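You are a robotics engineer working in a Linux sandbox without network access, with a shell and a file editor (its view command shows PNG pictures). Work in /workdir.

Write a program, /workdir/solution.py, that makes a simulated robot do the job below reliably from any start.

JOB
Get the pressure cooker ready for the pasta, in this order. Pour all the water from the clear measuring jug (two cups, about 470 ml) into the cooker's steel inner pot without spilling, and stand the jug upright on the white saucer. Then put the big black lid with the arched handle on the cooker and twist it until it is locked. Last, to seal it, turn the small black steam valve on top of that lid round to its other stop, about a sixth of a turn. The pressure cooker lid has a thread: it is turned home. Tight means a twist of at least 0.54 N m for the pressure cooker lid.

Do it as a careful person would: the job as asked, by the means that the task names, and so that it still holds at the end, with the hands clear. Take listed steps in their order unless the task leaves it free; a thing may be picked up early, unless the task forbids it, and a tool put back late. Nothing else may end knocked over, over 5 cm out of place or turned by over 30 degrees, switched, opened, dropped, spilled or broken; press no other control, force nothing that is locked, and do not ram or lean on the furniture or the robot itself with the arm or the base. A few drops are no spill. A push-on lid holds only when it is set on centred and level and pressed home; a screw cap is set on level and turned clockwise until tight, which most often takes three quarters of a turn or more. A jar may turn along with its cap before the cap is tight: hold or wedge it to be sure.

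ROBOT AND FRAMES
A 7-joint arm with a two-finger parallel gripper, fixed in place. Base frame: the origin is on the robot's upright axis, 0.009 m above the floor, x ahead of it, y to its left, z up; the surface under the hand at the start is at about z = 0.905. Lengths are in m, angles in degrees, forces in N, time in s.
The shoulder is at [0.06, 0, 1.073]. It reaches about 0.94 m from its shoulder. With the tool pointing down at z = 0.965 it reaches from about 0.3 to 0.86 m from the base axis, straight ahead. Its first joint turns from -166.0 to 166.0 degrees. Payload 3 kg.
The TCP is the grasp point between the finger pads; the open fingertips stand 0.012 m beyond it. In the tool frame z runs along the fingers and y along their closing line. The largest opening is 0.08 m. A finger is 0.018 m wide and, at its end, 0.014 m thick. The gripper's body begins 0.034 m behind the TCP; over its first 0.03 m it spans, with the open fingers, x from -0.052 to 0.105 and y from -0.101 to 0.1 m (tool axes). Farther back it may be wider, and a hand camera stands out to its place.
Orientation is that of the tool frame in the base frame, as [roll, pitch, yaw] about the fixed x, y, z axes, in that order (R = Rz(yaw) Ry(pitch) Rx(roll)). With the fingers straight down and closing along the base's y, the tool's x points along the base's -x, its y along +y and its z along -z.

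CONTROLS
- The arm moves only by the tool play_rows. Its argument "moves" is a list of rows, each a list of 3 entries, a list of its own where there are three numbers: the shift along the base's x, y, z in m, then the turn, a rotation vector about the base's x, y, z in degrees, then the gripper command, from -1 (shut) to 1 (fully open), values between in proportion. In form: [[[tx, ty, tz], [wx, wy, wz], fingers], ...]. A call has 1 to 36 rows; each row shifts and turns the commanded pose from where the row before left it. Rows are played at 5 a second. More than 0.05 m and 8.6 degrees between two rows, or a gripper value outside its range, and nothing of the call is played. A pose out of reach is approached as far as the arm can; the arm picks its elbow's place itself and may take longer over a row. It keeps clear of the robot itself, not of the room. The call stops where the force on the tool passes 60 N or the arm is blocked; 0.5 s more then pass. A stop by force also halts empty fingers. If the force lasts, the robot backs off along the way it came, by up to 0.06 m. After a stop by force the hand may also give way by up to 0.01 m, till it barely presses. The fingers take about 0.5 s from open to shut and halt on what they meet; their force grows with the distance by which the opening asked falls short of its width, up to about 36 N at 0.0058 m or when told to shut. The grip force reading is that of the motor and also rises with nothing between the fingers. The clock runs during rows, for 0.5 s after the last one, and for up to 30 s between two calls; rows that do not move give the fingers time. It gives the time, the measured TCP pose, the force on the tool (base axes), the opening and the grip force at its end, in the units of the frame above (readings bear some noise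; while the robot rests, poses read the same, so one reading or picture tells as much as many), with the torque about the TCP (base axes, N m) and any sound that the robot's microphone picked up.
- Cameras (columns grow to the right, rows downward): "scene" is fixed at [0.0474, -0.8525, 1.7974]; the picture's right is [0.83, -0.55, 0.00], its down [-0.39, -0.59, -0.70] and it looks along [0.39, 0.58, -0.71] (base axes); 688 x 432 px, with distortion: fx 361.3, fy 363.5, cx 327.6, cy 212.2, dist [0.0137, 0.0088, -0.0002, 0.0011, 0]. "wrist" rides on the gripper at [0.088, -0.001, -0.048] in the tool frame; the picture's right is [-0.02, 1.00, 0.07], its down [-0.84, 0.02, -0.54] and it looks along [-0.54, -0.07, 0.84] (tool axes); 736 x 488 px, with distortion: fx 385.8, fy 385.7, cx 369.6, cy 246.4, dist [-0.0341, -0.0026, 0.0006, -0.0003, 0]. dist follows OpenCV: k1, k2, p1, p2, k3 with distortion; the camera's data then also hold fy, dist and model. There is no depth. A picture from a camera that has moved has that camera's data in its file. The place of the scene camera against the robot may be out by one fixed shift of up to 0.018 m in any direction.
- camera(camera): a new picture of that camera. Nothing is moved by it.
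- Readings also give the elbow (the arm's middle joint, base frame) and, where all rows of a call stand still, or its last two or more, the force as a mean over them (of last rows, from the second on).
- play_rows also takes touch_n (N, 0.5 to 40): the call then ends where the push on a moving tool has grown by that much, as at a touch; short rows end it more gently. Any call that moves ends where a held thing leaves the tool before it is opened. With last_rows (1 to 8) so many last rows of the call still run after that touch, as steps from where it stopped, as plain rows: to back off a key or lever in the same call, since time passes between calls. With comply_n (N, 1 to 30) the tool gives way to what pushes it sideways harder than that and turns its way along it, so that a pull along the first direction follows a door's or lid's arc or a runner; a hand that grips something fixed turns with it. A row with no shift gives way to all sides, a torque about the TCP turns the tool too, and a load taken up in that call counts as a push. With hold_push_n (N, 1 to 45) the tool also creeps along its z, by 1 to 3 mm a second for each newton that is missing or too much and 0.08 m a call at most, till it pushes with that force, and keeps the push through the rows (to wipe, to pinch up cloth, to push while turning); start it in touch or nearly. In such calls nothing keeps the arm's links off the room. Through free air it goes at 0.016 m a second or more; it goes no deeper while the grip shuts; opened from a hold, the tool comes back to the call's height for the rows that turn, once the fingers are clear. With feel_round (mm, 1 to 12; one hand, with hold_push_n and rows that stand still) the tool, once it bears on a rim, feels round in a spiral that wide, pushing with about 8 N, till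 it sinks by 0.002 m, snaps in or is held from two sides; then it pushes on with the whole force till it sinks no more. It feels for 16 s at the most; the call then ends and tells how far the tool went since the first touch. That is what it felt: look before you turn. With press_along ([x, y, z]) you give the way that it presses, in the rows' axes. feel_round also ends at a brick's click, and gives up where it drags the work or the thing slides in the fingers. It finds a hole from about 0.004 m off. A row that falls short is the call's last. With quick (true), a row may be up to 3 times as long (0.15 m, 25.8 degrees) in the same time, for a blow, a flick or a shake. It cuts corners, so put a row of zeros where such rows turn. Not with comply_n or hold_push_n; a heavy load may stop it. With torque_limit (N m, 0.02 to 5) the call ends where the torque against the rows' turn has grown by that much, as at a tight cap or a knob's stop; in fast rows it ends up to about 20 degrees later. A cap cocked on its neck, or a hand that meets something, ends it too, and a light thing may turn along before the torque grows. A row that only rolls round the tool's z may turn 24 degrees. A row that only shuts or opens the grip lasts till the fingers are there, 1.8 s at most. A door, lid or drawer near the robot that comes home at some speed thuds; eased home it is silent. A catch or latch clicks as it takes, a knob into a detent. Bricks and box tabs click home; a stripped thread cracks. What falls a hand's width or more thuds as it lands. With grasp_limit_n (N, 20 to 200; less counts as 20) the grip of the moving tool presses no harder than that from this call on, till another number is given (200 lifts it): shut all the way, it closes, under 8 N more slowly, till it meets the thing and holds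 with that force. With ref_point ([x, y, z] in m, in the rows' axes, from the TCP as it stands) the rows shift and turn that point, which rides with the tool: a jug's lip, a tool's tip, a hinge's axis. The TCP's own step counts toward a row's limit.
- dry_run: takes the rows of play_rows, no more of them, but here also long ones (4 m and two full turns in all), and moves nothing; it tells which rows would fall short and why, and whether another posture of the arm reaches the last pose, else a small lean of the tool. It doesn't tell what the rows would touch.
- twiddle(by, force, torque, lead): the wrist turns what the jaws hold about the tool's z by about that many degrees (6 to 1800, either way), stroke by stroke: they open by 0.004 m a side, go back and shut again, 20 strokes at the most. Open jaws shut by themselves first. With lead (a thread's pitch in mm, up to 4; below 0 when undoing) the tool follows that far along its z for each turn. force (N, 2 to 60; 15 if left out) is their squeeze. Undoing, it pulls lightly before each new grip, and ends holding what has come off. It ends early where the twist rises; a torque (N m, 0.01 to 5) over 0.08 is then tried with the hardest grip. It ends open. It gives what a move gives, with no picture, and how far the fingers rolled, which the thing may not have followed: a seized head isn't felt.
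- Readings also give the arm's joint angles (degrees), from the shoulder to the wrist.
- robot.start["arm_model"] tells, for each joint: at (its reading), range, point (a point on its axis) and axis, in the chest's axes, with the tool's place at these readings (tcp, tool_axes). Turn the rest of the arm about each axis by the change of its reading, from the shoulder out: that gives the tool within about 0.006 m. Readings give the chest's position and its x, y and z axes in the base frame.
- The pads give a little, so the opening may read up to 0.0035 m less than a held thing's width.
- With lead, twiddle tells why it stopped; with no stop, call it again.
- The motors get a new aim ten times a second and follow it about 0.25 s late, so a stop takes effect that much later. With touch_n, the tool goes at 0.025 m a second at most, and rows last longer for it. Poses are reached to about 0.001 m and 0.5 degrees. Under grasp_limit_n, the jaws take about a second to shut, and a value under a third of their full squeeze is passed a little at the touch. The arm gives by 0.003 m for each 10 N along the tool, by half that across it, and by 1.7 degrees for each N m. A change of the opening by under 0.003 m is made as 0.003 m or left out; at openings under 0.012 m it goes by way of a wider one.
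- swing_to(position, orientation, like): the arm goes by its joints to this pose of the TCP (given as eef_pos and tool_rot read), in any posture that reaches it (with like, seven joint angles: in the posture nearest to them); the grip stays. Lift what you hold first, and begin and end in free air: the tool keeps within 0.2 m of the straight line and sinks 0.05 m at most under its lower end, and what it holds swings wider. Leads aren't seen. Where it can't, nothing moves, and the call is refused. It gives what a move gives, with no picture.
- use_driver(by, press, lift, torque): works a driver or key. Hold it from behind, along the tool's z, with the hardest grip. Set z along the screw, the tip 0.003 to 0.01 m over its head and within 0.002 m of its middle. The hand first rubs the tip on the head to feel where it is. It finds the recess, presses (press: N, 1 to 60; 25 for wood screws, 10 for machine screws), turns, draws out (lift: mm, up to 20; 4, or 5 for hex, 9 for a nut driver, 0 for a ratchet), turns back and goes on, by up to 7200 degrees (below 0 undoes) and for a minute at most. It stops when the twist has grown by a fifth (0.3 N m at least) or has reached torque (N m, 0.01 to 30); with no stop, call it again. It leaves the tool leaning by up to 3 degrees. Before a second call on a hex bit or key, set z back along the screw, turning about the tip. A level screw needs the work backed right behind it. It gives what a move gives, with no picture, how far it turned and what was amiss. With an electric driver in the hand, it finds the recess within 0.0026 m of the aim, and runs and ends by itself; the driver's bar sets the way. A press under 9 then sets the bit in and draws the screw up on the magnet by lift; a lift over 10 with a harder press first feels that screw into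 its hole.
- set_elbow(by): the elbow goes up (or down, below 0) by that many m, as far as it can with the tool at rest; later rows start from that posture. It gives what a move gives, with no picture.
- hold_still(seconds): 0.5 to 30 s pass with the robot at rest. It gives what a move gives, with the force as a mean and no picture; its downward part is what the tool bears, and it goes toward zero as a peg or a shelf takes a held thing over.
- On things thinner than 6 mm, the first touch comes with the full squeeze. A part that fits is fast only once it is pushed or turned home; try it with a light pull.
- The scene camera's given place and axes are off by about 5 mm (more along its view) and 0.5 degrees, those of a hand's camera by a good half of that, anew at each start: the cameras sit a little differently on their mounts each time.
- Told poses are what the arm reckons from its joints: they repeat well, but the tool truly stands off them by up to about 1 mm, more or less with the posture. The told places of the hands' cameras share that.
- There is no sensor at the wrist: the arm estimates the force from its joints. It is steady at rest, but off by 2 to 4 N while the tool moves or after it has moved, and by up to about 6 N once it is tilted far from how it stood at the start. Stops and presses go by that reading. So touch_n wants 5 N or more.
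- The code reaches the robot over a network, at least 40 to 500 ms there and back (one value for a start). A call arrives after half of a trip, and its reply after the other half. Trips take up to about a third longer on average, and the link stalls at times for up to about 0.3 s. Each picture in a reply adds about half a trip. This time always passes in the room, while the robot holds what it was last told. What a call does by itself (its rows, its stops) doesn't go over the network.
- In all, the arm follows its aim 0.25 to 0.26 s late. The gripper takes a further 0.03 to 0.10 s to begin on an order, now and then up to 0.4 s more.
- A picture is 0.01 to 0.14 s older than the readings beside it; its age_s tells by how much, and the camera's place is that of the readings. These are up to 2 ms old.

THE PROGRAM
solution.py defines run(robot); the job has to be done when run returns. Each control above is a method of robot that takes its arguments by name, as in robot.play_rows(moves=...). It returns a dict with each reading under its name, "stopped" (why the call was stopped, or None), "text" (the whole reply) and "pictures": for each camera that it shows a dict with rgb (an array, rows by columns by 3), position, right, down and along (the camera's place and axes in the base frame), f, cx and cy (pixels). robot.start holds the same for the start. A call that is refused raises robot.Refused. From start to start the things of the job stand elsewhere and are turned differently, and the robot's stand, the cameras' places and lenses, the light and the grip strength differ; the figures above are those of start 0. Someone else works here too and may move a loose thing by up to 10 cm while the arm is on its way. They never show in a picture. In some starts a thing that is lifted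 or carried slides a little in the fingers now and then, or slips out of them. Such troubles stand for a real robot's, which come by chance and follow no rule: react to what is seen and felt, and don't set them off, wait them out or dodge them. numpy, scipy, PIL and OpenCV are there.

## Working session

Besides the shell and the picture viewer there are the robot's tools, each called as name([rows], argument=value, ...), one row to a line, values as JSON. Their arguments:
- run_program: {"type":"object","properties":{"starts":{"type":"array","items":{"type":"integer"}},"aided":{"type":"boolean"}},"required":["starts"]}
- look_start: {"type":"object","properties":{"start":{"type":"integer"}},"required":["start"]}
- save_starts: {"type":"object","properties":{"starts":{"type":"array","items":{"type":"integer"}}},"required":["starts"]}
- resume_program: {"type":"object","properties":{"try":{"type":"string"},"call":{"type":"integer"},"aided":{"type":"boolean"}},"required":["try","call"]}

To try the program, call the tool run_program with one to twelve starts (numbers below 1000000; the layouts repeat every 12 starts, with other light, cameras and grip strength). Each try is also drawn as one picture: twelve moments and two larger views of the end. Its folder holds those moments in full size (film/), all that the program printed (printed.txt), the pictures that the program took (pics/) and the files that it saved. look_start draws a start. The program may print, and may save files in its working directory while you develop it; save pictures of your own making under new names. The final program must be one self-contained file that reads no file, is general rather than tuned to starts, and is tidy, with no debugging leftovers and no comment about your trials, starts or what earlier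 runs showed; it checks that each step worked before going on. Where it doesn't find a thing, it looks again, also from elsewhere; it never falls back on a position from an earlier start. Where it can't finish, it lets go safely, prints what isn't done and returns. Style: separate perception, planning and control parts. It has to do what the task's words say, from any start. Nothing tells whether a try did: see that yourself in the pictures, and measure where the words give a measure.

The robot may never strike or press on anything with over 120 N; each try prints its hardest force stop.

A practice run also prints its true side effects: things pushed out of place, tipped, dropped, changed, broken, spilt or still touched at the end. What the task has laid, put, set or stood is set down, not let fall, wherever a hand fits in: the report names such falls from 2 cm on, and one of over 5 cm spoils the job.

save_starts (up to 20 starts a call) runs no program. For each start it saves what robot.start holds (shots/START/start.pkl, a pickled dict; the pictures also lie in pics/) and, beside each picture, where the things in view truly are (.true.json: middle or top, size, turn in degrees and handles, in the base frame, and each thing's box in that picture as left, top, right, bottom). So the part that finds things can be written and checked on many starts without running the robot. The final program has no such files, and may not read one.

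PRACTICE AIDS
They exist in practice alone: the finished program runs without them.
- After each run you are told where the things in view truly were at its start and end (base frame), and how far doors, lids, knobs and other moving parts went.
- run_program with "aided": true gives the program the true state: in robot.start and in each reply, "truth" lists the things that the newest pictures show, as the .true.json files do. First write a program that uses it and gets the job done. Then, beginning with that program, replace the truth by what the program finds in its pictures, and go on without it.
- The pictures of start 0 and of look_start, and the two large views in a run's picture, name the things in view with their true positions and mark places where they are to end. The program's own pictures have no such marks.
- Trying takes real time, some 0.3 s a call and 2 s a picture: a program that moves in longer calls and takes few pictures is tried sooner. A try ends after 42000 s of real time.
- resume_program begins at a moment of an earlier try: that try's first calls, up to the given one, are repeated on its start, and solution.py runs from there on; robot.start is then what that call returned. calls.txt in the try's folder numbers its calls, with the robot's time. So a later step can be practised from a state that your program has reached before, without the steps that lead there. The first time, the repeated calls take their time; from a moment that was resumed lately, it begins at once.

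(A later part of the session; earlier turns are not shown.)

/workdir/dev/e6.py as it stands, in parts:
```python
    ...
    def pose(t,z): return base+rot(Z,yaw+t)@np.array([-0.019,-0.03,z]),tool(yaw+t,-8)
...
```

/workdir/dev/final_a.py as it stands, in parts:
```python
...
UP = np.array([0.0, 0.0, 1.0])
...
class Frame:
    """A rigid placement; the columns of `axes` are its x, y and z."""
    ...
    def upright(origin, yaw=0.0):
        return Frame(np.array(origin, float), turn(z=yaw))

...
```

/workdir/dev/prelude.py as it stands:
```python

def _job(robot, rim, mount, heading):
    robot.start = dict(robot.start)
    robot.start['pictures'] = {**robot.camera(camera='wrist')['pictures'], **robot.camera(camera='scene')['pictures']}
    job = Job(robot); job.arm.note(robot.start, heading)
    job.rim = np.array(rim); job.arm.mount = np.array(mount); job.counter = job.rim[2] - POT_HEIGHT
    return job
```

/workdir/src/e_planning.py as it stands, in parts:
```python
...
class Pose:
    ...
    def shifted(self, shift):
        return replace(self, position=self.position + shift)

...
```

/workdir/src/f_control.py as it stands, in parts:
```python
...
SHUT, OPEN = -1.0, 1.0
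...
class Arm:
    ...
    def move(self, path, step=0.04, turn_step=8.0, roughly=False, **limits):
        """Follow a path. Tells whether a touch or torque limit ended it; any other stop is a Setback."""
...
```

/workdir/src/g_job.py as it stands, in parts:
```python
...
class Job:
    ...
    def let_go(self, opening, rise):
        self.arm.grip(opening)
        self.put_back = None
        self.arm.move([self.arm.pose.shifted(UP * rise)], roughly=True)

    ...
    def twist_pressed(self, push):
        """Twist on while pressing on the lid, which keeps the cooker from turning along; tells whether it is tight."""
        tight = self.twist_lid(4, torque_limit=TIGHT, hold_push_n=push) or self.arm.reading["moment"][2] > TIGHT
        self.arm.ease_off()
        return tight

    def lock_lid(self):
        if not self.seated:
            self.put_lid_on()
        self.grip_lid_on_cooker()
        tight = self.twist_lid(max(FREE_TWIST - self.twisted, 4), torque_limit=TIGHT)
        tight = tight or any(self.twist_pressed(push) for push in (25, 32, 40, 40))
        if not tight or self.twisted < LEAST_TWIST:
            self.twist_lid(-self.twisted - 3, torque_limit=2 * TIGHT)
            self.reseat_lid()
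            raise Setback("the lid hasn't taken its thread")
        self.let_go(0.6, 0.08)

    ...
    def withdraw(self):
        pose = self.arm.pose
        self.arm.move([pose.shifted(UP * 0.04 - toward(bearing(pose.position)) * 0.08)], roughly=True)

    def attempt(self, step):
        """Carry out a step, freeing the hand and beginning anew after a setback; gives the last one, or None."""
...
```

```bash
cd /workdir; dev/last 1 200 | grep -v 'TRUE jug'
```

```text
== /workdir/runs/030_start47
1 camera wrist
      TRUE pot [0.534, -0.246, 1.067] -88.0 0 [0.99, 1.144] [0.212, 0.212, 0.154]
      TRUE lid [0.534, -0.246, 1.188] -162.0 0 [1.134, 1.242] [0.282, 0.248, 0.108]
2 camera scene
      TRUE lid [0.534, -0.246, 1.188] -162.0 0 [1.134, 1.242] [0.282, 0.248, 0.108]
3 190.3 travel [ 0.5332 -0.2465  1.2745] F [2.2, 1.0, 0.9] M [-0.48, 0.33, -0.06] 0.064 0.1 [-28  -4   0  93   0  91  45] 
4 193.3 grip_lid [ 0.5335 -0.2466  1.2336] F [2.1, 0.8, 1.6] M [-0.17, 0.08, 0.07] 0.064 0.1 [-28  -5   0 100   0  85  45] 
5 195.2 grip_lid [ 0.5339 -0.2465  1.2338] F [2.5, 1.1, 1.4] M [-0.23, -0.5, 0.13] 0.0319 42.0 [-28  -5   0 100   0  85  45] 
6 203.7 twist_lid [ 0.534  -0.2465  1.2331] F [0.8, -0.8, 0.9] M [-0.25, -0.12, 1.07] 0.0319 41.6 [-28  -5   1 100   0  85  83] 
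7 205.5 twist_lid [ 0.5333 -0.2464  1.2329] F [1.4, -0.4, 23.3] M [-0.26, 0.41, 1.24] 0.0321 42.0 [-28  -5   1 100   0  84  87] 
8 207.5 twist_pressed [ 0.5333 -0.2464  1.2329] F [2.1, -0.4, 0.8] M [-0.29, 0.36, 1.22] 0.0321 41.9 [-28  -5   1 100   0  84  87] 
9 209.7 let_go [ 0.5333 -0.2465  1.232 ] F [1.1, 0.8, 1.6] M [-0.25, 0.17, 0.11] 0.064 0.0 [-28  -5   1 101   0  84  89] 
10 211.4 let_go [ 0.534  -0.2464  1.3123] F [1.0, -0.1, 0.6] M [-0.23, 0.05, -0.02] 0.064 0.1 [-28  -1   1  84   0  97  89] 
11 215.1 inspect_valve [ 0.495  -0.2454  1.294 ] F [1.2, 1.3, 1.3] M [-0.21, 0.23, -0.09] 0.0 32.8 [-23 -14  -6 104  -1  83  -4] 
12 camera wrist
      TRUE lid [0.534, -0.246, 1.187] 156.0 0 [1.133, 1.241] [0.282, 0.248, 0.108]
   fit_lid [ 0.5333 -0.2461  1.1334] yaw -204.9 score 0.62
   find_valve [ 0.4644 -0.2636  1.1334] yaw -204.9 score 0.61 ; -1.6332
13 217.2 turn_valve [ 0.4954 -0.247   1.2435] F [1.2, -0.3, 2.5] M [-0.3, 0.26, 0.1] 0.0 31.9 [-23 -16  -5 113  -2  75   1] 
14 220.2 turn_valve [ 0.4955 -0.2463  1.2114] F [0.4, 0.5, 2.7] M [-0.28, 0.05, 0.19] 0.0 32.5 [-23 -16  -6 118  -2  70   1] 
15 227.6 turn_valve [ 0.4616 -0.2291  1.2116] F [1.5, 1.0, 1.0] M [-0.27, 0.22, -0.13] 0.0 32.7 [-13 -21 -16 120   2  77 -66] 
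16 229.4 turn_valve [ 0.4686 -0.2278  1.2102] F [0.5, -0.5, 1.3] M [-0.21, 0.06, 0.09] 0.0 32.4 [-15 -20 -14 120   2  75 -54] 
17 232.4 inspect_valve [ 0.4942 -0.2451  1.2938] F [0.7, 0.3, 1.2] M [-0.25, 0.42, 0.05] 0.0 32.6 [-20 -15  -8 104  -2  82  -3] 
18 camera wrist
      TRUE lid [0.534, -0.246, 1.187] 156.0 0 [1.133, 1.241] [0.282, 0.248, 0.108]
   fit_lid [ 0.5335 -0.2462  1.1334] yaw -205.0 score 0.64
   find_valve [ 0.4645 -0.2636  1.1334] yaw -205.0 score 0.53 ; 53.2622
19 235.7 turn_valve [ 0.4689 -0.2285  1.244 ] F [0.3, 0.8, 2.0] M [-0.54, 0.16, 0.07] 0.0 32.2 [-17 -20 -12 115   2  80 -55] 
20 238.7 turn_valve [ 0.4694 -0.2282  1.2111] F [0.9, 0.4, 2.5] M [-0.08, 0.28, 0.12] 0.0 32.1 [-17 -20 -13 120   2  75 -55] 
21 241.7 turn_valve [ 0.4566 -0.2286  1.2111] F [0.7, 1.3, 0.1] M [-0.3, 0.17, -0.07] 0.0 32.1 [-14 -21 -16 120   2  78 -74] {'heard': 'click'}
22 243.5 turn_valve [ 0.464  -0.2281  1.2113] F [0.5, -0.4, 1.4] M [-0.29, 0.19, -0.04] 0.0 32.4 [-16 -21 -14 120   2  76 -62] 
23 246.7 inspect_valve [ 0.4941 -0.2446  1.2935] F [0.6, -0.7, 1.8] M [-0.15, 0.19, 0.03] 0.0 32.1 [-22 -15  -7 104  -1  83  -3] 
24 camera wrist
      TRUE lid [0.534, -0.246, 1.187] 156.0 0 [1.133, 1.241] [0.282, 0.248, 0.108]
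   fit_lid [ 0.5333 -0.2462  1.1335] yaw -205.0 score 0.63
   find_valve [ 0.4641 -0.2642  1.1335] yaw -205.0 score 0.53 ; 60.3994
25 249.1 withdraw [ 0.4251 -0.205   1.3336] F [0.8, 0.9, 1.6] M [-0.32, 0.22, -0.03] 0.0 32.1 [-22 -27  -6 109  -2  90  -2] 
```

```bash
cd /workdir && tail -28 runs/030_start47/calls.txt | cut -c1-120 | head -12; cat dev/prelude.py > dev/x8.py; cat >> dev/x8.py <<'EOF'

def _test(robot):
    Z = [[0, 0, 0], [0, 0, 0], -1]
    r = robot.r
    cmd = r.start['tool_rot'][2]
    print('start', r.start['tool_rot'], r.start['moment'])
    def show(tag, o):
        print(tag, 'lag %.2f' % ((o['tool_rot'][2] - cmd + 180) % 360 - 180), 'Fz', o['force'][2], 'Mz', o['moment'][2], 'z', o['eef_pos'][2], o['stopped'])
    o = r.play_rows(moves=[[[0, 0, 0], [0, 0, -1.4], -1]] * 22); cmd -= 1.4 * 22; show('free', o)
    o = r.play_rows(moves=[[[0, 0, 0], [0, 0, -1.4], -1]] * 8); cmd -= 1.4 * 8; show('first', o)
    for push in (None, 25, None, 40, None, 15, 40, None):
        k = dict(hold_push_n=push) if push else {}
        o = r.play_rows(moves=[[[0, 0, 0], [0, 0, -1], -1]] * 5, **k); cmd -= 5; show(f'push {push}', o)
        if push:
            o = r.play_rows(moves=[Z] * 6, hold_push_n=1); show('   eased', o)
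        o = r.hold_still(seconds=2); show('   still', o)
        t = {u['name']: u for u in r.camera(camera='scene')['truth']}
        print('      ', [(n[-6:], u.get('yaw')) for n, u in t.items() if 'cooker' in n])
EOF
dev/build dev/x8.py
```

```text
80 185.8 s play_rows
81 186.1 s camera
82 187.8 s set_elbow
83 188.0 s camera
84 188.5 s camera
85 190.3 s play_rows
86 193.3 s play_rows
87 195.2 s play_rows
88 203.7 s play_rows
89 205.5 s play_rows
90 207.5 s play_rows
91 209.7 s play_rows
1295 solution.py
```

resume_program(try="030_start47", call=87, aided=true)

```text
start 47: the program ran to its end; ended at 253 s after 30 calls; force stops 0; side effects: cooker lid is still touched; picture: runs/031_start47/film.png
truly, at the start (base frame, m): measuring jug middle [0.18, -0.374, 0.984], turned 152.0 degrees; inner pot middle [0.534, -0.246, 1.067], turned -88.0 degrees; saucer middle [0.077, -0.532, 0.922], turned -133.0 degrees; pressure cooker middle [0.53, -0.246, 1.027], turned -88.0 degrees; steam valve middle [0.647, -0.667, 0.982], turned to 0.0 degrees (shut 0.0, open 60.0); minus key middle [0.414, -0.211, 1.077], slid to -0.0 (shut 0.0, open 0.002); pressure key middle [0.413, -0.217, 1.042], slid to -0.0 (shut 0.0, open 0.002)
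truly, at the end (base frame, m): measuring jug middle [0.084, -0.512, 0.996], turned 72.0 degrees; saucer middle [0.077, -0.532, 0.922], turned -133.0 degrees; pressure cooker middle [0.534, -0.244, 1.027], turned -128.0 degrees; steam valve middle [0.474, -0.22, 1.203], turned to 0.0 degrees (shut 0.0, open 60.0); pressure cooker lid middle [0.537, -0.246, 1.187], turned 121.0 degrees; plus key middle [0.419, -0.204, 1.077], slid to -0.0 (shut 0.0, open 0.002); warm key middle [0.422, -0.198, 1.042], slid to -0.0 (shut 0.0, open 0.002); saute key middle [0.439, -0.169, 1.042], slid to -0.0 (shut 0.0, open 0.002); start key middle [0.428, -0.185, 1.016], slid to -0.0 (shut 0.0, open 0.002); kettle lid middle [0.805, -0.014, 1.126], turned to -0.0 degrees (shut 0.0, open 82.0); kettle middle [0.785, -0.034, 1.025], turned -133.0 degrees; kettle switch middle [0.698, 0.014, 0.95], turned to 0.0 degrees (shut 0.0, open 14.0); red measuring cup middle [0.421, -0.561, 0.942], turned 165.0 degrees
truly, parts that move: steam valve turns from 0 (shut) to 60 (open) degrees: 0 at the start, 0 to 0 on the way, 0 at the end; minus key slides from 0 (shut) to 2 (open) mm: -0 at the start, -0 to -0 on the way, -0 at the end; pressure key slides from 0 (shut) to 2 (open) mm: -0 at the start, -0 to -0 on the way, -0 at the end; plus key slides from 0 (shut) to 2 (open) mm: -0 at the start, -0 to -0 on the way, -0 at the end; warm key slides from 0 (shut) to 2 (open) mm: -0 at the start, -0 to -0 on the way, -0 at the end; saute key slides from 0 (shut) to 2 (open) mm: -0 at the start, -0 to -0 on the way, -0 at the end; start key slides from 0 (shut) to 2 (open) mm: -0 at the start, -0 to -0 on the way, -0 at the end; stop key slides from 0 (shut) to 2 (open) mm: -0 at the start, -0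 to -0 on the way, -0 at the end
```

```bash
cd /workdir; dev/last 1 200
```

```text
== /workdir/runs/031_start47
start [-179.9, 0.0, 107.8] [-0.23, -0.5, 0.13]
free lag 0.60 Fz 1.7 Mz 0.5 z 1.2331 None
first lag 1.20 Fz 0.1 Mz 0.78 z 1.2331 None
push None lag 0.80 Fz -1.6 Mz 0.53 z 1.2333 None
   still lag 0.80 Fz -1.0 Mz 0.56 z 1.2335 None
       [('cooker', -98.0), ('er lid', 152.0)]
push 25 lag 1.90 Fz 23.5 Mz 0.98 z 1.2335 None
   eased lag 1.90 Fz 2.1 Mz 1.02 z 1.2335 None
   still lag 1.80 Fz 3.0 Mz 0.97 z 1.2335 None
       [('cooker', -101.0), ('er lid', 148.0)]
push None lag 1.70 Fz 5.6 Mz 1.01 z 1.2335 None
   still lag 1.70 Fz 6.0 Mz 1.01 z 1.2335 None
       [('cooker', -107.0), ('er lid', 143.0)]
push 40 lag 3.70 Fz 39.4 Mz 2.27 z 1.233 None
   eased lag 1.70 Fz 1.6 Mz 1.15 z 1.233 None
   still lag 1.60 Fz 1.6 Mz 1.11 z 1.233 None
       [('cooker', -110.0), ('er lid', 140.0)]
push None lag 1.30 Fz 0.2 Mz 0.52 z 1.2334 None
   still lag 1.30 Fz 0.3 Mz 0.53 z 1.2334 None
       [('cooker', -115.0), ('er lid', 134.0)]
push 15 lag 1.50 Fz 15.8 Mz 1.17 z 1.2332 None
   eased lag 1.50 Fz 3.2 Mz 1.17 z 1.2332 None
   still lag 1.50 Fz 2.8 Mz 1.15 z 1.2332 None
       [('cooker', -120.0), ('er lid', 130.0)]
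push 40 lag 3.60 Fz 41.9 Mz 2.18 z 1.2329 None
   eased lag 2.10 Fz 1.2 Mz 1.37 z 1.2328 None
   still lag 1.90 Fz 1.2 Mz 0.99 z 1.2328 None
       [('cooker', -124.0), ('er lid', 126.0)]
push None lag 2.10 Fz 1.3 Mz 0.96 z 1.2327 None
   still lag 2.00 Fz 1.4 Mz 1.79 z 1.2326 None
       [('cooker', -128.0), ('er lid', 121.0)]
```

```bash
cd /workdir && sed -i 's/for push in (25, 32, 40, 40))/for push in (30, 40, 40))/' src/g_job.py; sed -n 100,116p runs/024_start44/calls.txt; tail -3 runs/027_start37/calls.txt; cat dev/prelude.py > dev/x9.py; cat >> dev/x9.py <<'EOF'

def _test(robot):
    job = _job(robot, [0.5535, -0.2111, 1.1526], [-0.0037,-0.0007,0.0054,-0.0176,0.4072,0.1009], 70)
    job.arm.fingers = 0.6
    job.lid = Frame.upright(np.array([0.5555, -0.211, 1.1439]), 158); job.seated = True
    job.attempt(job.turn_valve)
    job.withdraw()
EOF
dev/build dev/x9.py
```

```text
100 218.9 s camera
101 220.6 s set_elbow
102 222.2 s play_rows
103 225.3 s play_rows
104 226.9 s play_rows
105 234.0 s play_rows
106 236.8 s play_rows
107 238.2 s play_rows
108 240.1 s play_rows
109 241.2 s set_elbow
110 244.8 s play_rows
111 245.2 s camera
112 247.2 s play_rows
113 247.6 s camera
114 249.6 s play_rows
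115 251.2 s play_rows
116 252.3 s set_elbow
75 175.3 s play_rows
76 181.1 s play_rows
77 181.4 s camera
1284 solution.py
```

resume_program(try="024_start44", call=108, aided=true)

```text
start 44: the program ran to its end; ended at 290 s after 22 calls; force stops 0; side effects: none; picture: runs/032_start44/film.png
truly, at the start (base frame, m): measuring jug middle [0.251, -0.33, 0.994], turned -104.0 degrees; inner pot middle [0.554, -0.211, 1.077], turned -92.0 degrees; saucer middle [0.019, -0.397, 0.931], turned 43.0 degrees; pressure cooker middle [0.55, -0.211, 1.037], turned -92.0 degrees; steam valve middle [0.64, -0.638, 0.992], turned to 0.0 degrees (shut 0.0, open 60.0); open pasta box front flap middle [0.151, -0.599, 1.129], turned to 125.0 degrees (shut 0.0, open 185.0)
truly, at the end (base frame, m): measuring jug middle [0.028, -0.379, 1.005], turned 64.0 degrees; saucer middle [0.02, -0.397, 0.931], turned 41.0 degrees; pressure cooker middle [0.566, -0.214, 1.037], turned -99.0 degrees; steam valve middle [0.499, -0.233, 1.213], turned to 60.0 degrees (shut 0.0, open 60.0); pressure cooker lid middle [0.569, -0.215, 1.197], turned 159.0 degrees; minus key middle [0.459, -0.157, 1.086], slid to -0.0 (shut 0.0, open 0.002); plus key middle [0.446, -0.236, 1.086], slid to -0.0 (shut 0.0, open 0.002); saute key middle [0.446, -0.196, 1.052], slid to -0.0 (shut 0.0, open 0.002); pressure key middle [0.456, -0.163, 1.052], slid to -0.0 (shut 0.0, open 0.002); warm key middle [0.445, -0.229, 1.052], slid to -0.0 (shut 0.0, open 0.002); stop key middle [0.451, -0.176, 1.026], slid to -0.0 (shut 0.0, open 0.002); start key middle [0.445, -0.215, 1.026], slid to -0.0 (shut 0.0, open 0.002)
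truly, parts that move: steam valve turns from 0 (shut) to 60 (open) degrees: 0 at the start, 0 to 60 on the way, 60 at the end; open pasta box front flap turns from 0 (shut) to 185 (open) degrees: 125 at the start, 125 to 125 on the way, 125 at the end; plus key slides from 0 (shut) to 2 (open) mm: -0 at the start, -0 to -0 on the way, -0 at the end; minus key slides from 0 (shut) to 2 (open) mm: -0 at the start, -0 to -0 on the way, -0 at the end; warm key slides from 0 (shut) to 2 (open) mm: -0 at the start, -0 to -0 on the way, -0 at the end; saute key slides from 0 (shut) to 2 (open) mm: -0 at the start, -0 to -0 on the way, -0 at the end; pressure key slides from 0 (shut) to 2 (open) mm: -0 at the start, -0 to -0 on the way, -0 at the end; start key slides from 0 (shut) to 2 (open) mm: -0 at the start, -0 to -0 on the way, -0 at the end
```

```bash
cd /workdir; dev/last 1 200 | grep -v 'TRUE jug'
```

```text
== /workdir/runs/032_start44
1 camera wrist
      TRUE lid [0.569, -0.215, 1.197] 159.0 0 [1.143, 1.251] [0.282, 0.248, 0.108]
2 camera scene
      TRUE lid [0.569, -0.215, 1.197] 159.0 0 [1.143, 1.251] [0.282, 0.248, 0.108]
3 242.2 attempt [ 0.5552 -0.2116  1.3134] F [0.4, 0.3, -1.3] M [-0.12, -0.06, 0.04] 0.0641 0.2 [-41   0  18  82   0  98  90] {'out of reach, appr': 'row 1'}
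4 245.8 inspect_valve [ 0.5167 -0.2117  1.3043] F [1.3, -0.2, 0.6] M [0.18, 0.06, 0.01] 0.0 24.2 [-36 -14   9 101   2  84  -5] 
5 camera wrist
      TRUE lid [0.569, -0.215, 1.197] 159.0 0 [1.143, 1.251] [0.282, 0.248, 0.108]
   fit_lid [ 0.5555 -0.2105  1.144 ] yaw -201.9 score 0.11
   find_valve [ 0.4888 -0.2279  1.144 ] yaw -201.9 score 0.32 ; -1.2282
6 250.3 travel [ 0.5536 -0.2109  1.3537] F [0.8, 1.1, -1.2] M [0.02, -0.04, 0.11] 0.0 23.9 [-36   3  14  73  -1 104  89] 
7 camera wrist
      TRUE lid [0.569, -0.215, 1.197] 159.0 0 [1.143, 1.251] [0.282, 0.248, 0.108]
   find_lid [ 0.5691 -0.2159  1.1429] yaw -201.1 score 0.64
   orient_lid [ 0.5691 -0.2159  1.1429] yaw -201.1
8 255.0 inspect_valve [ 0.5299 -0.2169  1.3025] F [0.9, -0.2, -0.2] M [0.12, 0.13, 0.04] 0.0 23.9 [-38 -11  11  99   3  84  -5] 
9 camera wrist
      TRUE lid [0.569, -0.215, 1.197] 159.0 0 [1.143, 1.251] [0.282, 0.248, 0.108]
   fit_lid [ 0.5694 -0.2154  1.1433] yaw -201.8 score 0.65
   find_valve [ 0.501  -0.2371  1.1433] yaw -201.8 score 0.67 ; -2.6184
10 257.4 turn_valve [ 0.5323 -0.2192  1.2529] F [-0.9, -0.4, 1.7] M [0.14, -0.12, 0.0] 0.0 24.1 [-38 -12  12 107   2  77   0] 
11 260.2 turn_valve [ 0.5321 -0.2196  1.2219] F [-0.4, -0.2, 2.1] M [0.13, 0.02, 0.05] 0.0 24.0 [-38 -13  11 112   3  72   0] 
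12 268.0 turn_valve [ 0.4954 -0.2015  1.2208] F [2.0, -0.6, 0.2] M [0.23, 0.13, 0.16] 0.0 23.5 [-31 -17   3 116   8  78 -70] 
13 269.9 turn_valve [ 0.5043 -0.2013  1.221 ] F [-0.6, 0.2, -0.1] M [-0.06, -0.1, 0.0] 0.0 24.0 [-32 -16   5 115   8  76 -58] 
14 272.9 inspect_valve [ 0.53   -0.2166  1.3031] F [-0.7, 0.8, -0.1] M [-0.04, -0.1, 0.03] 0.0 23.7 [-35 -11   9  98   3  85  -5] 
15 camera wrist
      TRUE lid [0.569, -0.215, 1.197] 159.0 0 [1.143, 1.251] [0.282, 0.248, 0.108]
   fit_lid [ 0.5692 -0.2156  1.1434] yaw -201.7 score 0.64
   find_valve [ 0.501  -0.2373  1.1433] yaw -201.7 score 0.75 ; 52.1006
16 276.3 turn_valve [ 0.5049 -0.2016  1.2531] F [1.3, 1.1, 0.8] M [0.02, 0.03, -0.05] 0.0 23.5 [-32 -16   5 110   8  81 -56] 
17 279.1 turn_valve [ 0.5034 -0.2017  1.2214] F [1.2, -0.1, 1.3] M [0.1, 0.13, -0.03] 0.0 24.2 [-32 -16   4 116   8  76 -57] 
18 282.5 turn_valve [ 0.4914 -0.2027  1.2213] F [1.9, 0.1, -1.4] M [0.28, 0.14, 0.05] 0.0 24.1 [-30 -16   1 115   8  80 -79] {'heard': 'click'}
19 284.5 turn_valve [ 0.4988 -0.2018  1.2215] F [-0.4, 0.3, -1.3] M [0.12, -0.13, 0.05] 0.0 23.9 [-30 -17   2 116   8  77 -66] 
20 287.8 inspect_valve [ 0.5292 -0.216   1.3034] F [-0.5, 1.3, -0.1] M [0.03, -0.03, 0.04] 0.0 23.4 [-34 -11   8  99   2  84  -5] 
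21 camera wrist
      TRUE lid [0.569, -0.215, 1.197] 159.0 0 [1.143, 1.251] [0.282, 0.248, 0.108]
   fit_lid [ 0.5693 -0.2154  1.1433] yaw -201.8 score 0.63
   find_valve [ 0.501  -0.2371  1.1433] yaw -201.8 score 0.59 ; 59.4681
22 290.1 withdraw [ 0.4573 -0.183   1.3431] F [1.6, 0.4, -0.4] M [0.11, 0.13, 0.04] 0.0 24.0 [-37 -23   8 104   4  91  -7] 
```

```bash
cd /workdir && cat dev/prelude.py > dev/x10.py; cat >> dev/x10.py <<'EOF'

def _test(robot):
    if robot.start['eef_pos'][1] < 0:
        job = _job(robot, [0.5535, -0.2111, 1.1526], [-0.0037,-0.0007,0.0054,-0.0176,0.4072,0.1009], 70)
        job.arm.fingers = SHUT
        job.lid = Frame.upright(np.array([0.5555, -0.211, 1.1439]), 163); job.seated = True
        print(any(job.twist_pressed(push) for push in (30, 40, 40)))
        robot.camera(camera='scene')
        job.let_go(0.6, 0.08)
        robot.camera(camera='scene')
    else:
        job = _job(robot, [0.486, 0.288, 1.1408], [0] * 6, 169)
        arm = job.arm; arm.fingers = SHUT
        arm.move([arm.pose.shifted(-UP * 0.011)], 0.002, touch_n=10)
        job.let_go(0.6, 0.03)
        robot.camera(camera='scene')
EOF
dev/build dev/x10.py
```

```text
1293 solution.py
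```

resume_program(try="024_start44", call=105, aided=true)

```text
start 44: the program ran to its end; ended at 243 s after 8 calls; force stops 0; side effects: none; picture: runs/033_start44/film.png
truly, at the start (base frame, m): measuring jug middle [0.251, -0.33, 0.994], turned -104.0 degrees; inner pot middle [0.554, -0.211, 1.077], turned -92.0 degrees; saucer middle [0.019, -0.397, 0.931], turned 43.0 degrees; pressure cooker middle [0.55, -0.211, 1.037], turned -92.0 degrees; steam valve middle [0.64, -0.638, 0.992], turned to 0.0 degrees (shut 0.0, open 60.0); open pasta box front flap middle [0.151, -0.599, 1.129], turned to 125.0 degrees (shut 0.0, open 185.0)
truly, at the end (base frame, m): measuring jug middle [0.028, -0.379, 1.005], turned 64.0 degrees; saucer middle [0.02, -0.397, 0.931], turned 41.0 degrees; pressure cooker middle [0.557, -0.211, 1.037], turned -98.0 degrees; steam valve middle [0.495, -0.231, 1.213], turned to 0.0 degrees (shut 0.0, open 60.0); pressure cooker lid middle [0.561, -0.212, 1.197], turned 160.0 degrees; plus key middle [0.438, -0.235, 1.086], slid to -0.0 (shut 0.0, open 0.002); minus key middle [0.449, -0.157, 1.086], slid to -0.0 (shut 0.0, open 0.002); saute key middle [0.437, -0.195, 1.052], slid to -0.0 (shut 0.0, open 0.002); warm key middle [0.437, -0.229, 1.052], slid to -0.0 (shut 0.0, open 0.002); pressure key middle [0.446, -0.163, 1.052], slid to -0.0 (shut 0.0, open 0.002); start key middle [0.436, -0.215, 1.026], slid to -0.0 (shut 0.0, open 0.002); stop key middle [0.441, -0.176, 1.026], slid to -0.0 (shut 0.0, open 0.002); kettle lid middle [0.839, 0.003, 1.136], turned to -0.0 degrees (shut 0.0, open 82.0)
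truly, parts that move: steam valve turns from 0 (shut) to 60 (open) degrees: 0 at the start, 0 to 0 on the way, 0 at the end; open pasta box front flap turns from 0 (shut) to 185 (open) degrees: 125 at the start, 125 to 125 on the way, 125 at the end; minus key slides from 0 (shut) to 2 (open) mm: -0 at the start, -0 to -0 on the way, -0 at the end; plus key slides from 0 (shut) to 2 (open) mm: -0 at the start, -0 to -0 on the way, -0 at the end; pressure key slides from 0 (shut) to 2 (open) mm: -0 at the start, -0 to -0 on the way, -0 at the end; saute key slides from 0 (shut) to 2 (open) mm: -0 at the start, -0 to -0 on the way, -0 at the end; warm key slides from 0 (shut) to 2 (open) mm: -0 at the start, -0 to -0 on the way, -0 at the end; stop key slides from 0 (shut) to 2 (open) mm: -0 at the start, -0 to -0 on the way, -0 at the end
```

resume_program(try="024_start37", call=76, aided=true)

```text
start 37: the program ran to its end; ended at 188 s after 6 calls; force stops 0; side effects: the hand isn't clear of cooker lid; picture: runs/034_start37/film.png
truly, at the start (base frame, m): measuring jug middle [0.366, -0.062, 0.982], turned 87.0 degrees; inner pot middle [0.486, 0.288, 1.065], turned -39.0 degrees; saucer middle [0.433, -0.239, 0.92], turned -170.0 degrees; pressure cooker middle [0.483, 0.285, 1.025], turned -39.0 degrees; steam valve middle [0.878, 0.098, 0.98], turned to 0.0 degrees (shut 0.0, open 60.0); minus key middle [0.381, 0.221, 1.075], slid to -0.0 (shut 0.0, open 0.002); plus key middle [0.442, 0.171, 1.075], slid to -0.0 (shut 0.0, open 0.002); pressure key middle [0.384, 0.215, 1.04], slid to -0.0 (shut 0.0, open 0.002); saute key middle [0.407, 0.191, 1.04], slid to -0.0 (shut 0.0, open 0.002)
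truly, at the end (base frame, m): measuring jug middle [0.421, -0.221, 0.994], turned 127.0 degrees; saucer middle [0.433, -0.238, 0.92], turned -170.0 degrees; pressure cooker middle [0.483, 0.285, 1.025], turned -39.0 degrees; steam valve middle [0.515, 0.227, 1.202], turned to 0.0 degrees (shut 0.0, open 60.0); pressure cooker lid middle [0.485, 0.288, 1.186], turned -101.0 degrees; plus key middle [0.442, 0.171, 1.075], slid to -0.0 (shut 0.0, open 0.002); minus key middle [0.38, 0.221, 1.075], slid to -0.0 (shut 0.0, open 0.002); warm key middle [0.436, 0.174, 1.04], slid to -0.0 (shut 0.0, open 0.002); pressure key middle [0.384, 0.215, 1.04], slid to -0.0 (shut 0.0, open 0.002); saute key middle [0.407, 0.191, 1.04], slid to -0.0 (shut 0.0, open 0.002); start key middle [0.423, 0.18, 1.014], slid to -0.0 (shut 0.0, open 0.002); stop key middle [0.393, 0.204, 1.014], slid to -0.0 (shut 0.0, open 0.002); kettle lid middle [0.487, 0.645, 1.125], turned to -0.0 degrees (shut 0.0, open 82.0); kettle middle [0.49, 0.617, 1.024], turned -84.0 degrees; kettle switch middle [0.396, 0.583, 0.948], turned to 0.0 degrees (shut 0.0, open 14.0)
truly, parts that move: steam valve turns from 0 (shut) to 60 (open) degrees: 0 at the start, 0 to 0 on the way, 0 at the end; minus key slides from 0 (shut) to 2 (open) mm: -0 at the start, -0 to -0 on the way, -0 at the end; plus key slides from 0 (shut) to 2 (open) mm: -0 at the start, -0 to -0 on the way, -0 at the end; pressure key slides from 0 (shut) to 2 (open) mm: -0 at the start, -0 to -0 on the way, -0 at the end; saute key slides from 0 (shut) to 2 (open) mm: -0 at the start, -0 to -0 on the way, -0 at the end; warm key slides from 0 (shut) to 2 (open) mm: -0 at the start, -0 to -0 on the way, -0 at the end; stop key slides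 from 0 (shut) to 2 (open) mm: -0 at the start, -0 to -0 on the way, -0 at the end; start key slides from 0 (shut) to 2 (open) mm: -0 at the start, -0 to -0 on the way, -0 at the end
```

```bash
cd /workdir; dev/last 2 200 | grep -v 'TRUE jug'
```

```text
== /workdir/runs/033_start44
1 camera wrist
      TRUE pot [0.558, -0.21, 1.077] -94.0 0 [0.999, 1.154] [0.212, 0.212, 0.154]
      TRUE lid [0.557, -0.21, 1.197] 164.0 0 [1.143, 1.251] [0.282, 0.248, 0.108]
2 camera scene
      TRUE lid [0.557, -0.21, 1.197] 164.0 0 [1.143, 1.251] [0.282, 0.248, 0.108]
3 236.8 twist_lid [ 0.5555 -0.2114  1.2413] F [0.9, -1.4, 31.1] M [0.31, 0.21, 1.73] 0.0323 32.0 [-42  -4  18  98   1  86  85] 
4 238.8 twist_pressed [ 0.5559 -0.2114  1.2413] F [-1.1, 0.7, 2.0] M [-0.13, -0.38, 0.83] 0.0323 31.7 [-42  -4  18  98   1  86  87] 
True
5 camera scene
      TRUE lid [0.556, -0.21, 1.197] 160.0 0 [1.143, 1.251] [0.282, 0.248, 0.108]
6 240.8 let_go [ 0.5557 -0.2115  1.2405] F [0.4, 0.1, -0.7] M [0.09, -0.05, 0.06] 0.0643 0.0 [-42  -4  18  97   1  86  88] 
7 242.6 let_go [ 0.5555 -0.2118  1.3214] F [0.5, 0.7, -1.1] M [0.05, -0.04, 0.14] 0.0643 0.1 [-41   0  18  81   0  99  89] 
8 camera scene
      TRUE lid [0.561, -0.212, 1.197] 160.0 0 [1.143, 1.251] [0.282, 0.248, 0.108]
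== /workdir/runs/034_start37
1 camera wrist
      TRUE pot [0.486, 0.289, 1.065] -39.0 0 [0.988, 1.142] [0.212, 0.212, 0.154]
      TRUE lid [0.485, 0.288, 1.186] -101.0 0 [1.132, 1.24] [0.282, 0.248, 0.108]
2 camera scene
      TRUE lid [0.485, 0.288, 1.186] -101.0 0 [1.132, 1.24] [0.282, 0.248, 0.108]
3 184.1 [0.4844 0.2891 1.2342] F [-2.7, -0.3, -9.2] M [0.24, -0.62, 0.01] 0.0319 49.2 [ 33 -17   6 118 -16  66  54] {'stopped in row 5': 'the force on the tool changed by as much as was asked; the c'}
4 185.6 let_go [0.4847 0.29   1.2345] F [0.0, 2.0, -1.7] M [-0.16, -0.14, -0.08] 0.064 0.0 [ 33 -17   6 118 -15  66  54] 
5 187.3 let_go [0.4852 0.2896 1.2639] F [0.1, 0.8, -1.0] M [0.08, -0.26, 0.15] 0.064 0.1 [ 33 -17   6 113 -15  70  53] 
6 camera scene
      TRUE lid [0.485, 0.288, 1.186] -101.0 0 [1.132, 1.24] [0.282, 0.248, 0.108]
```

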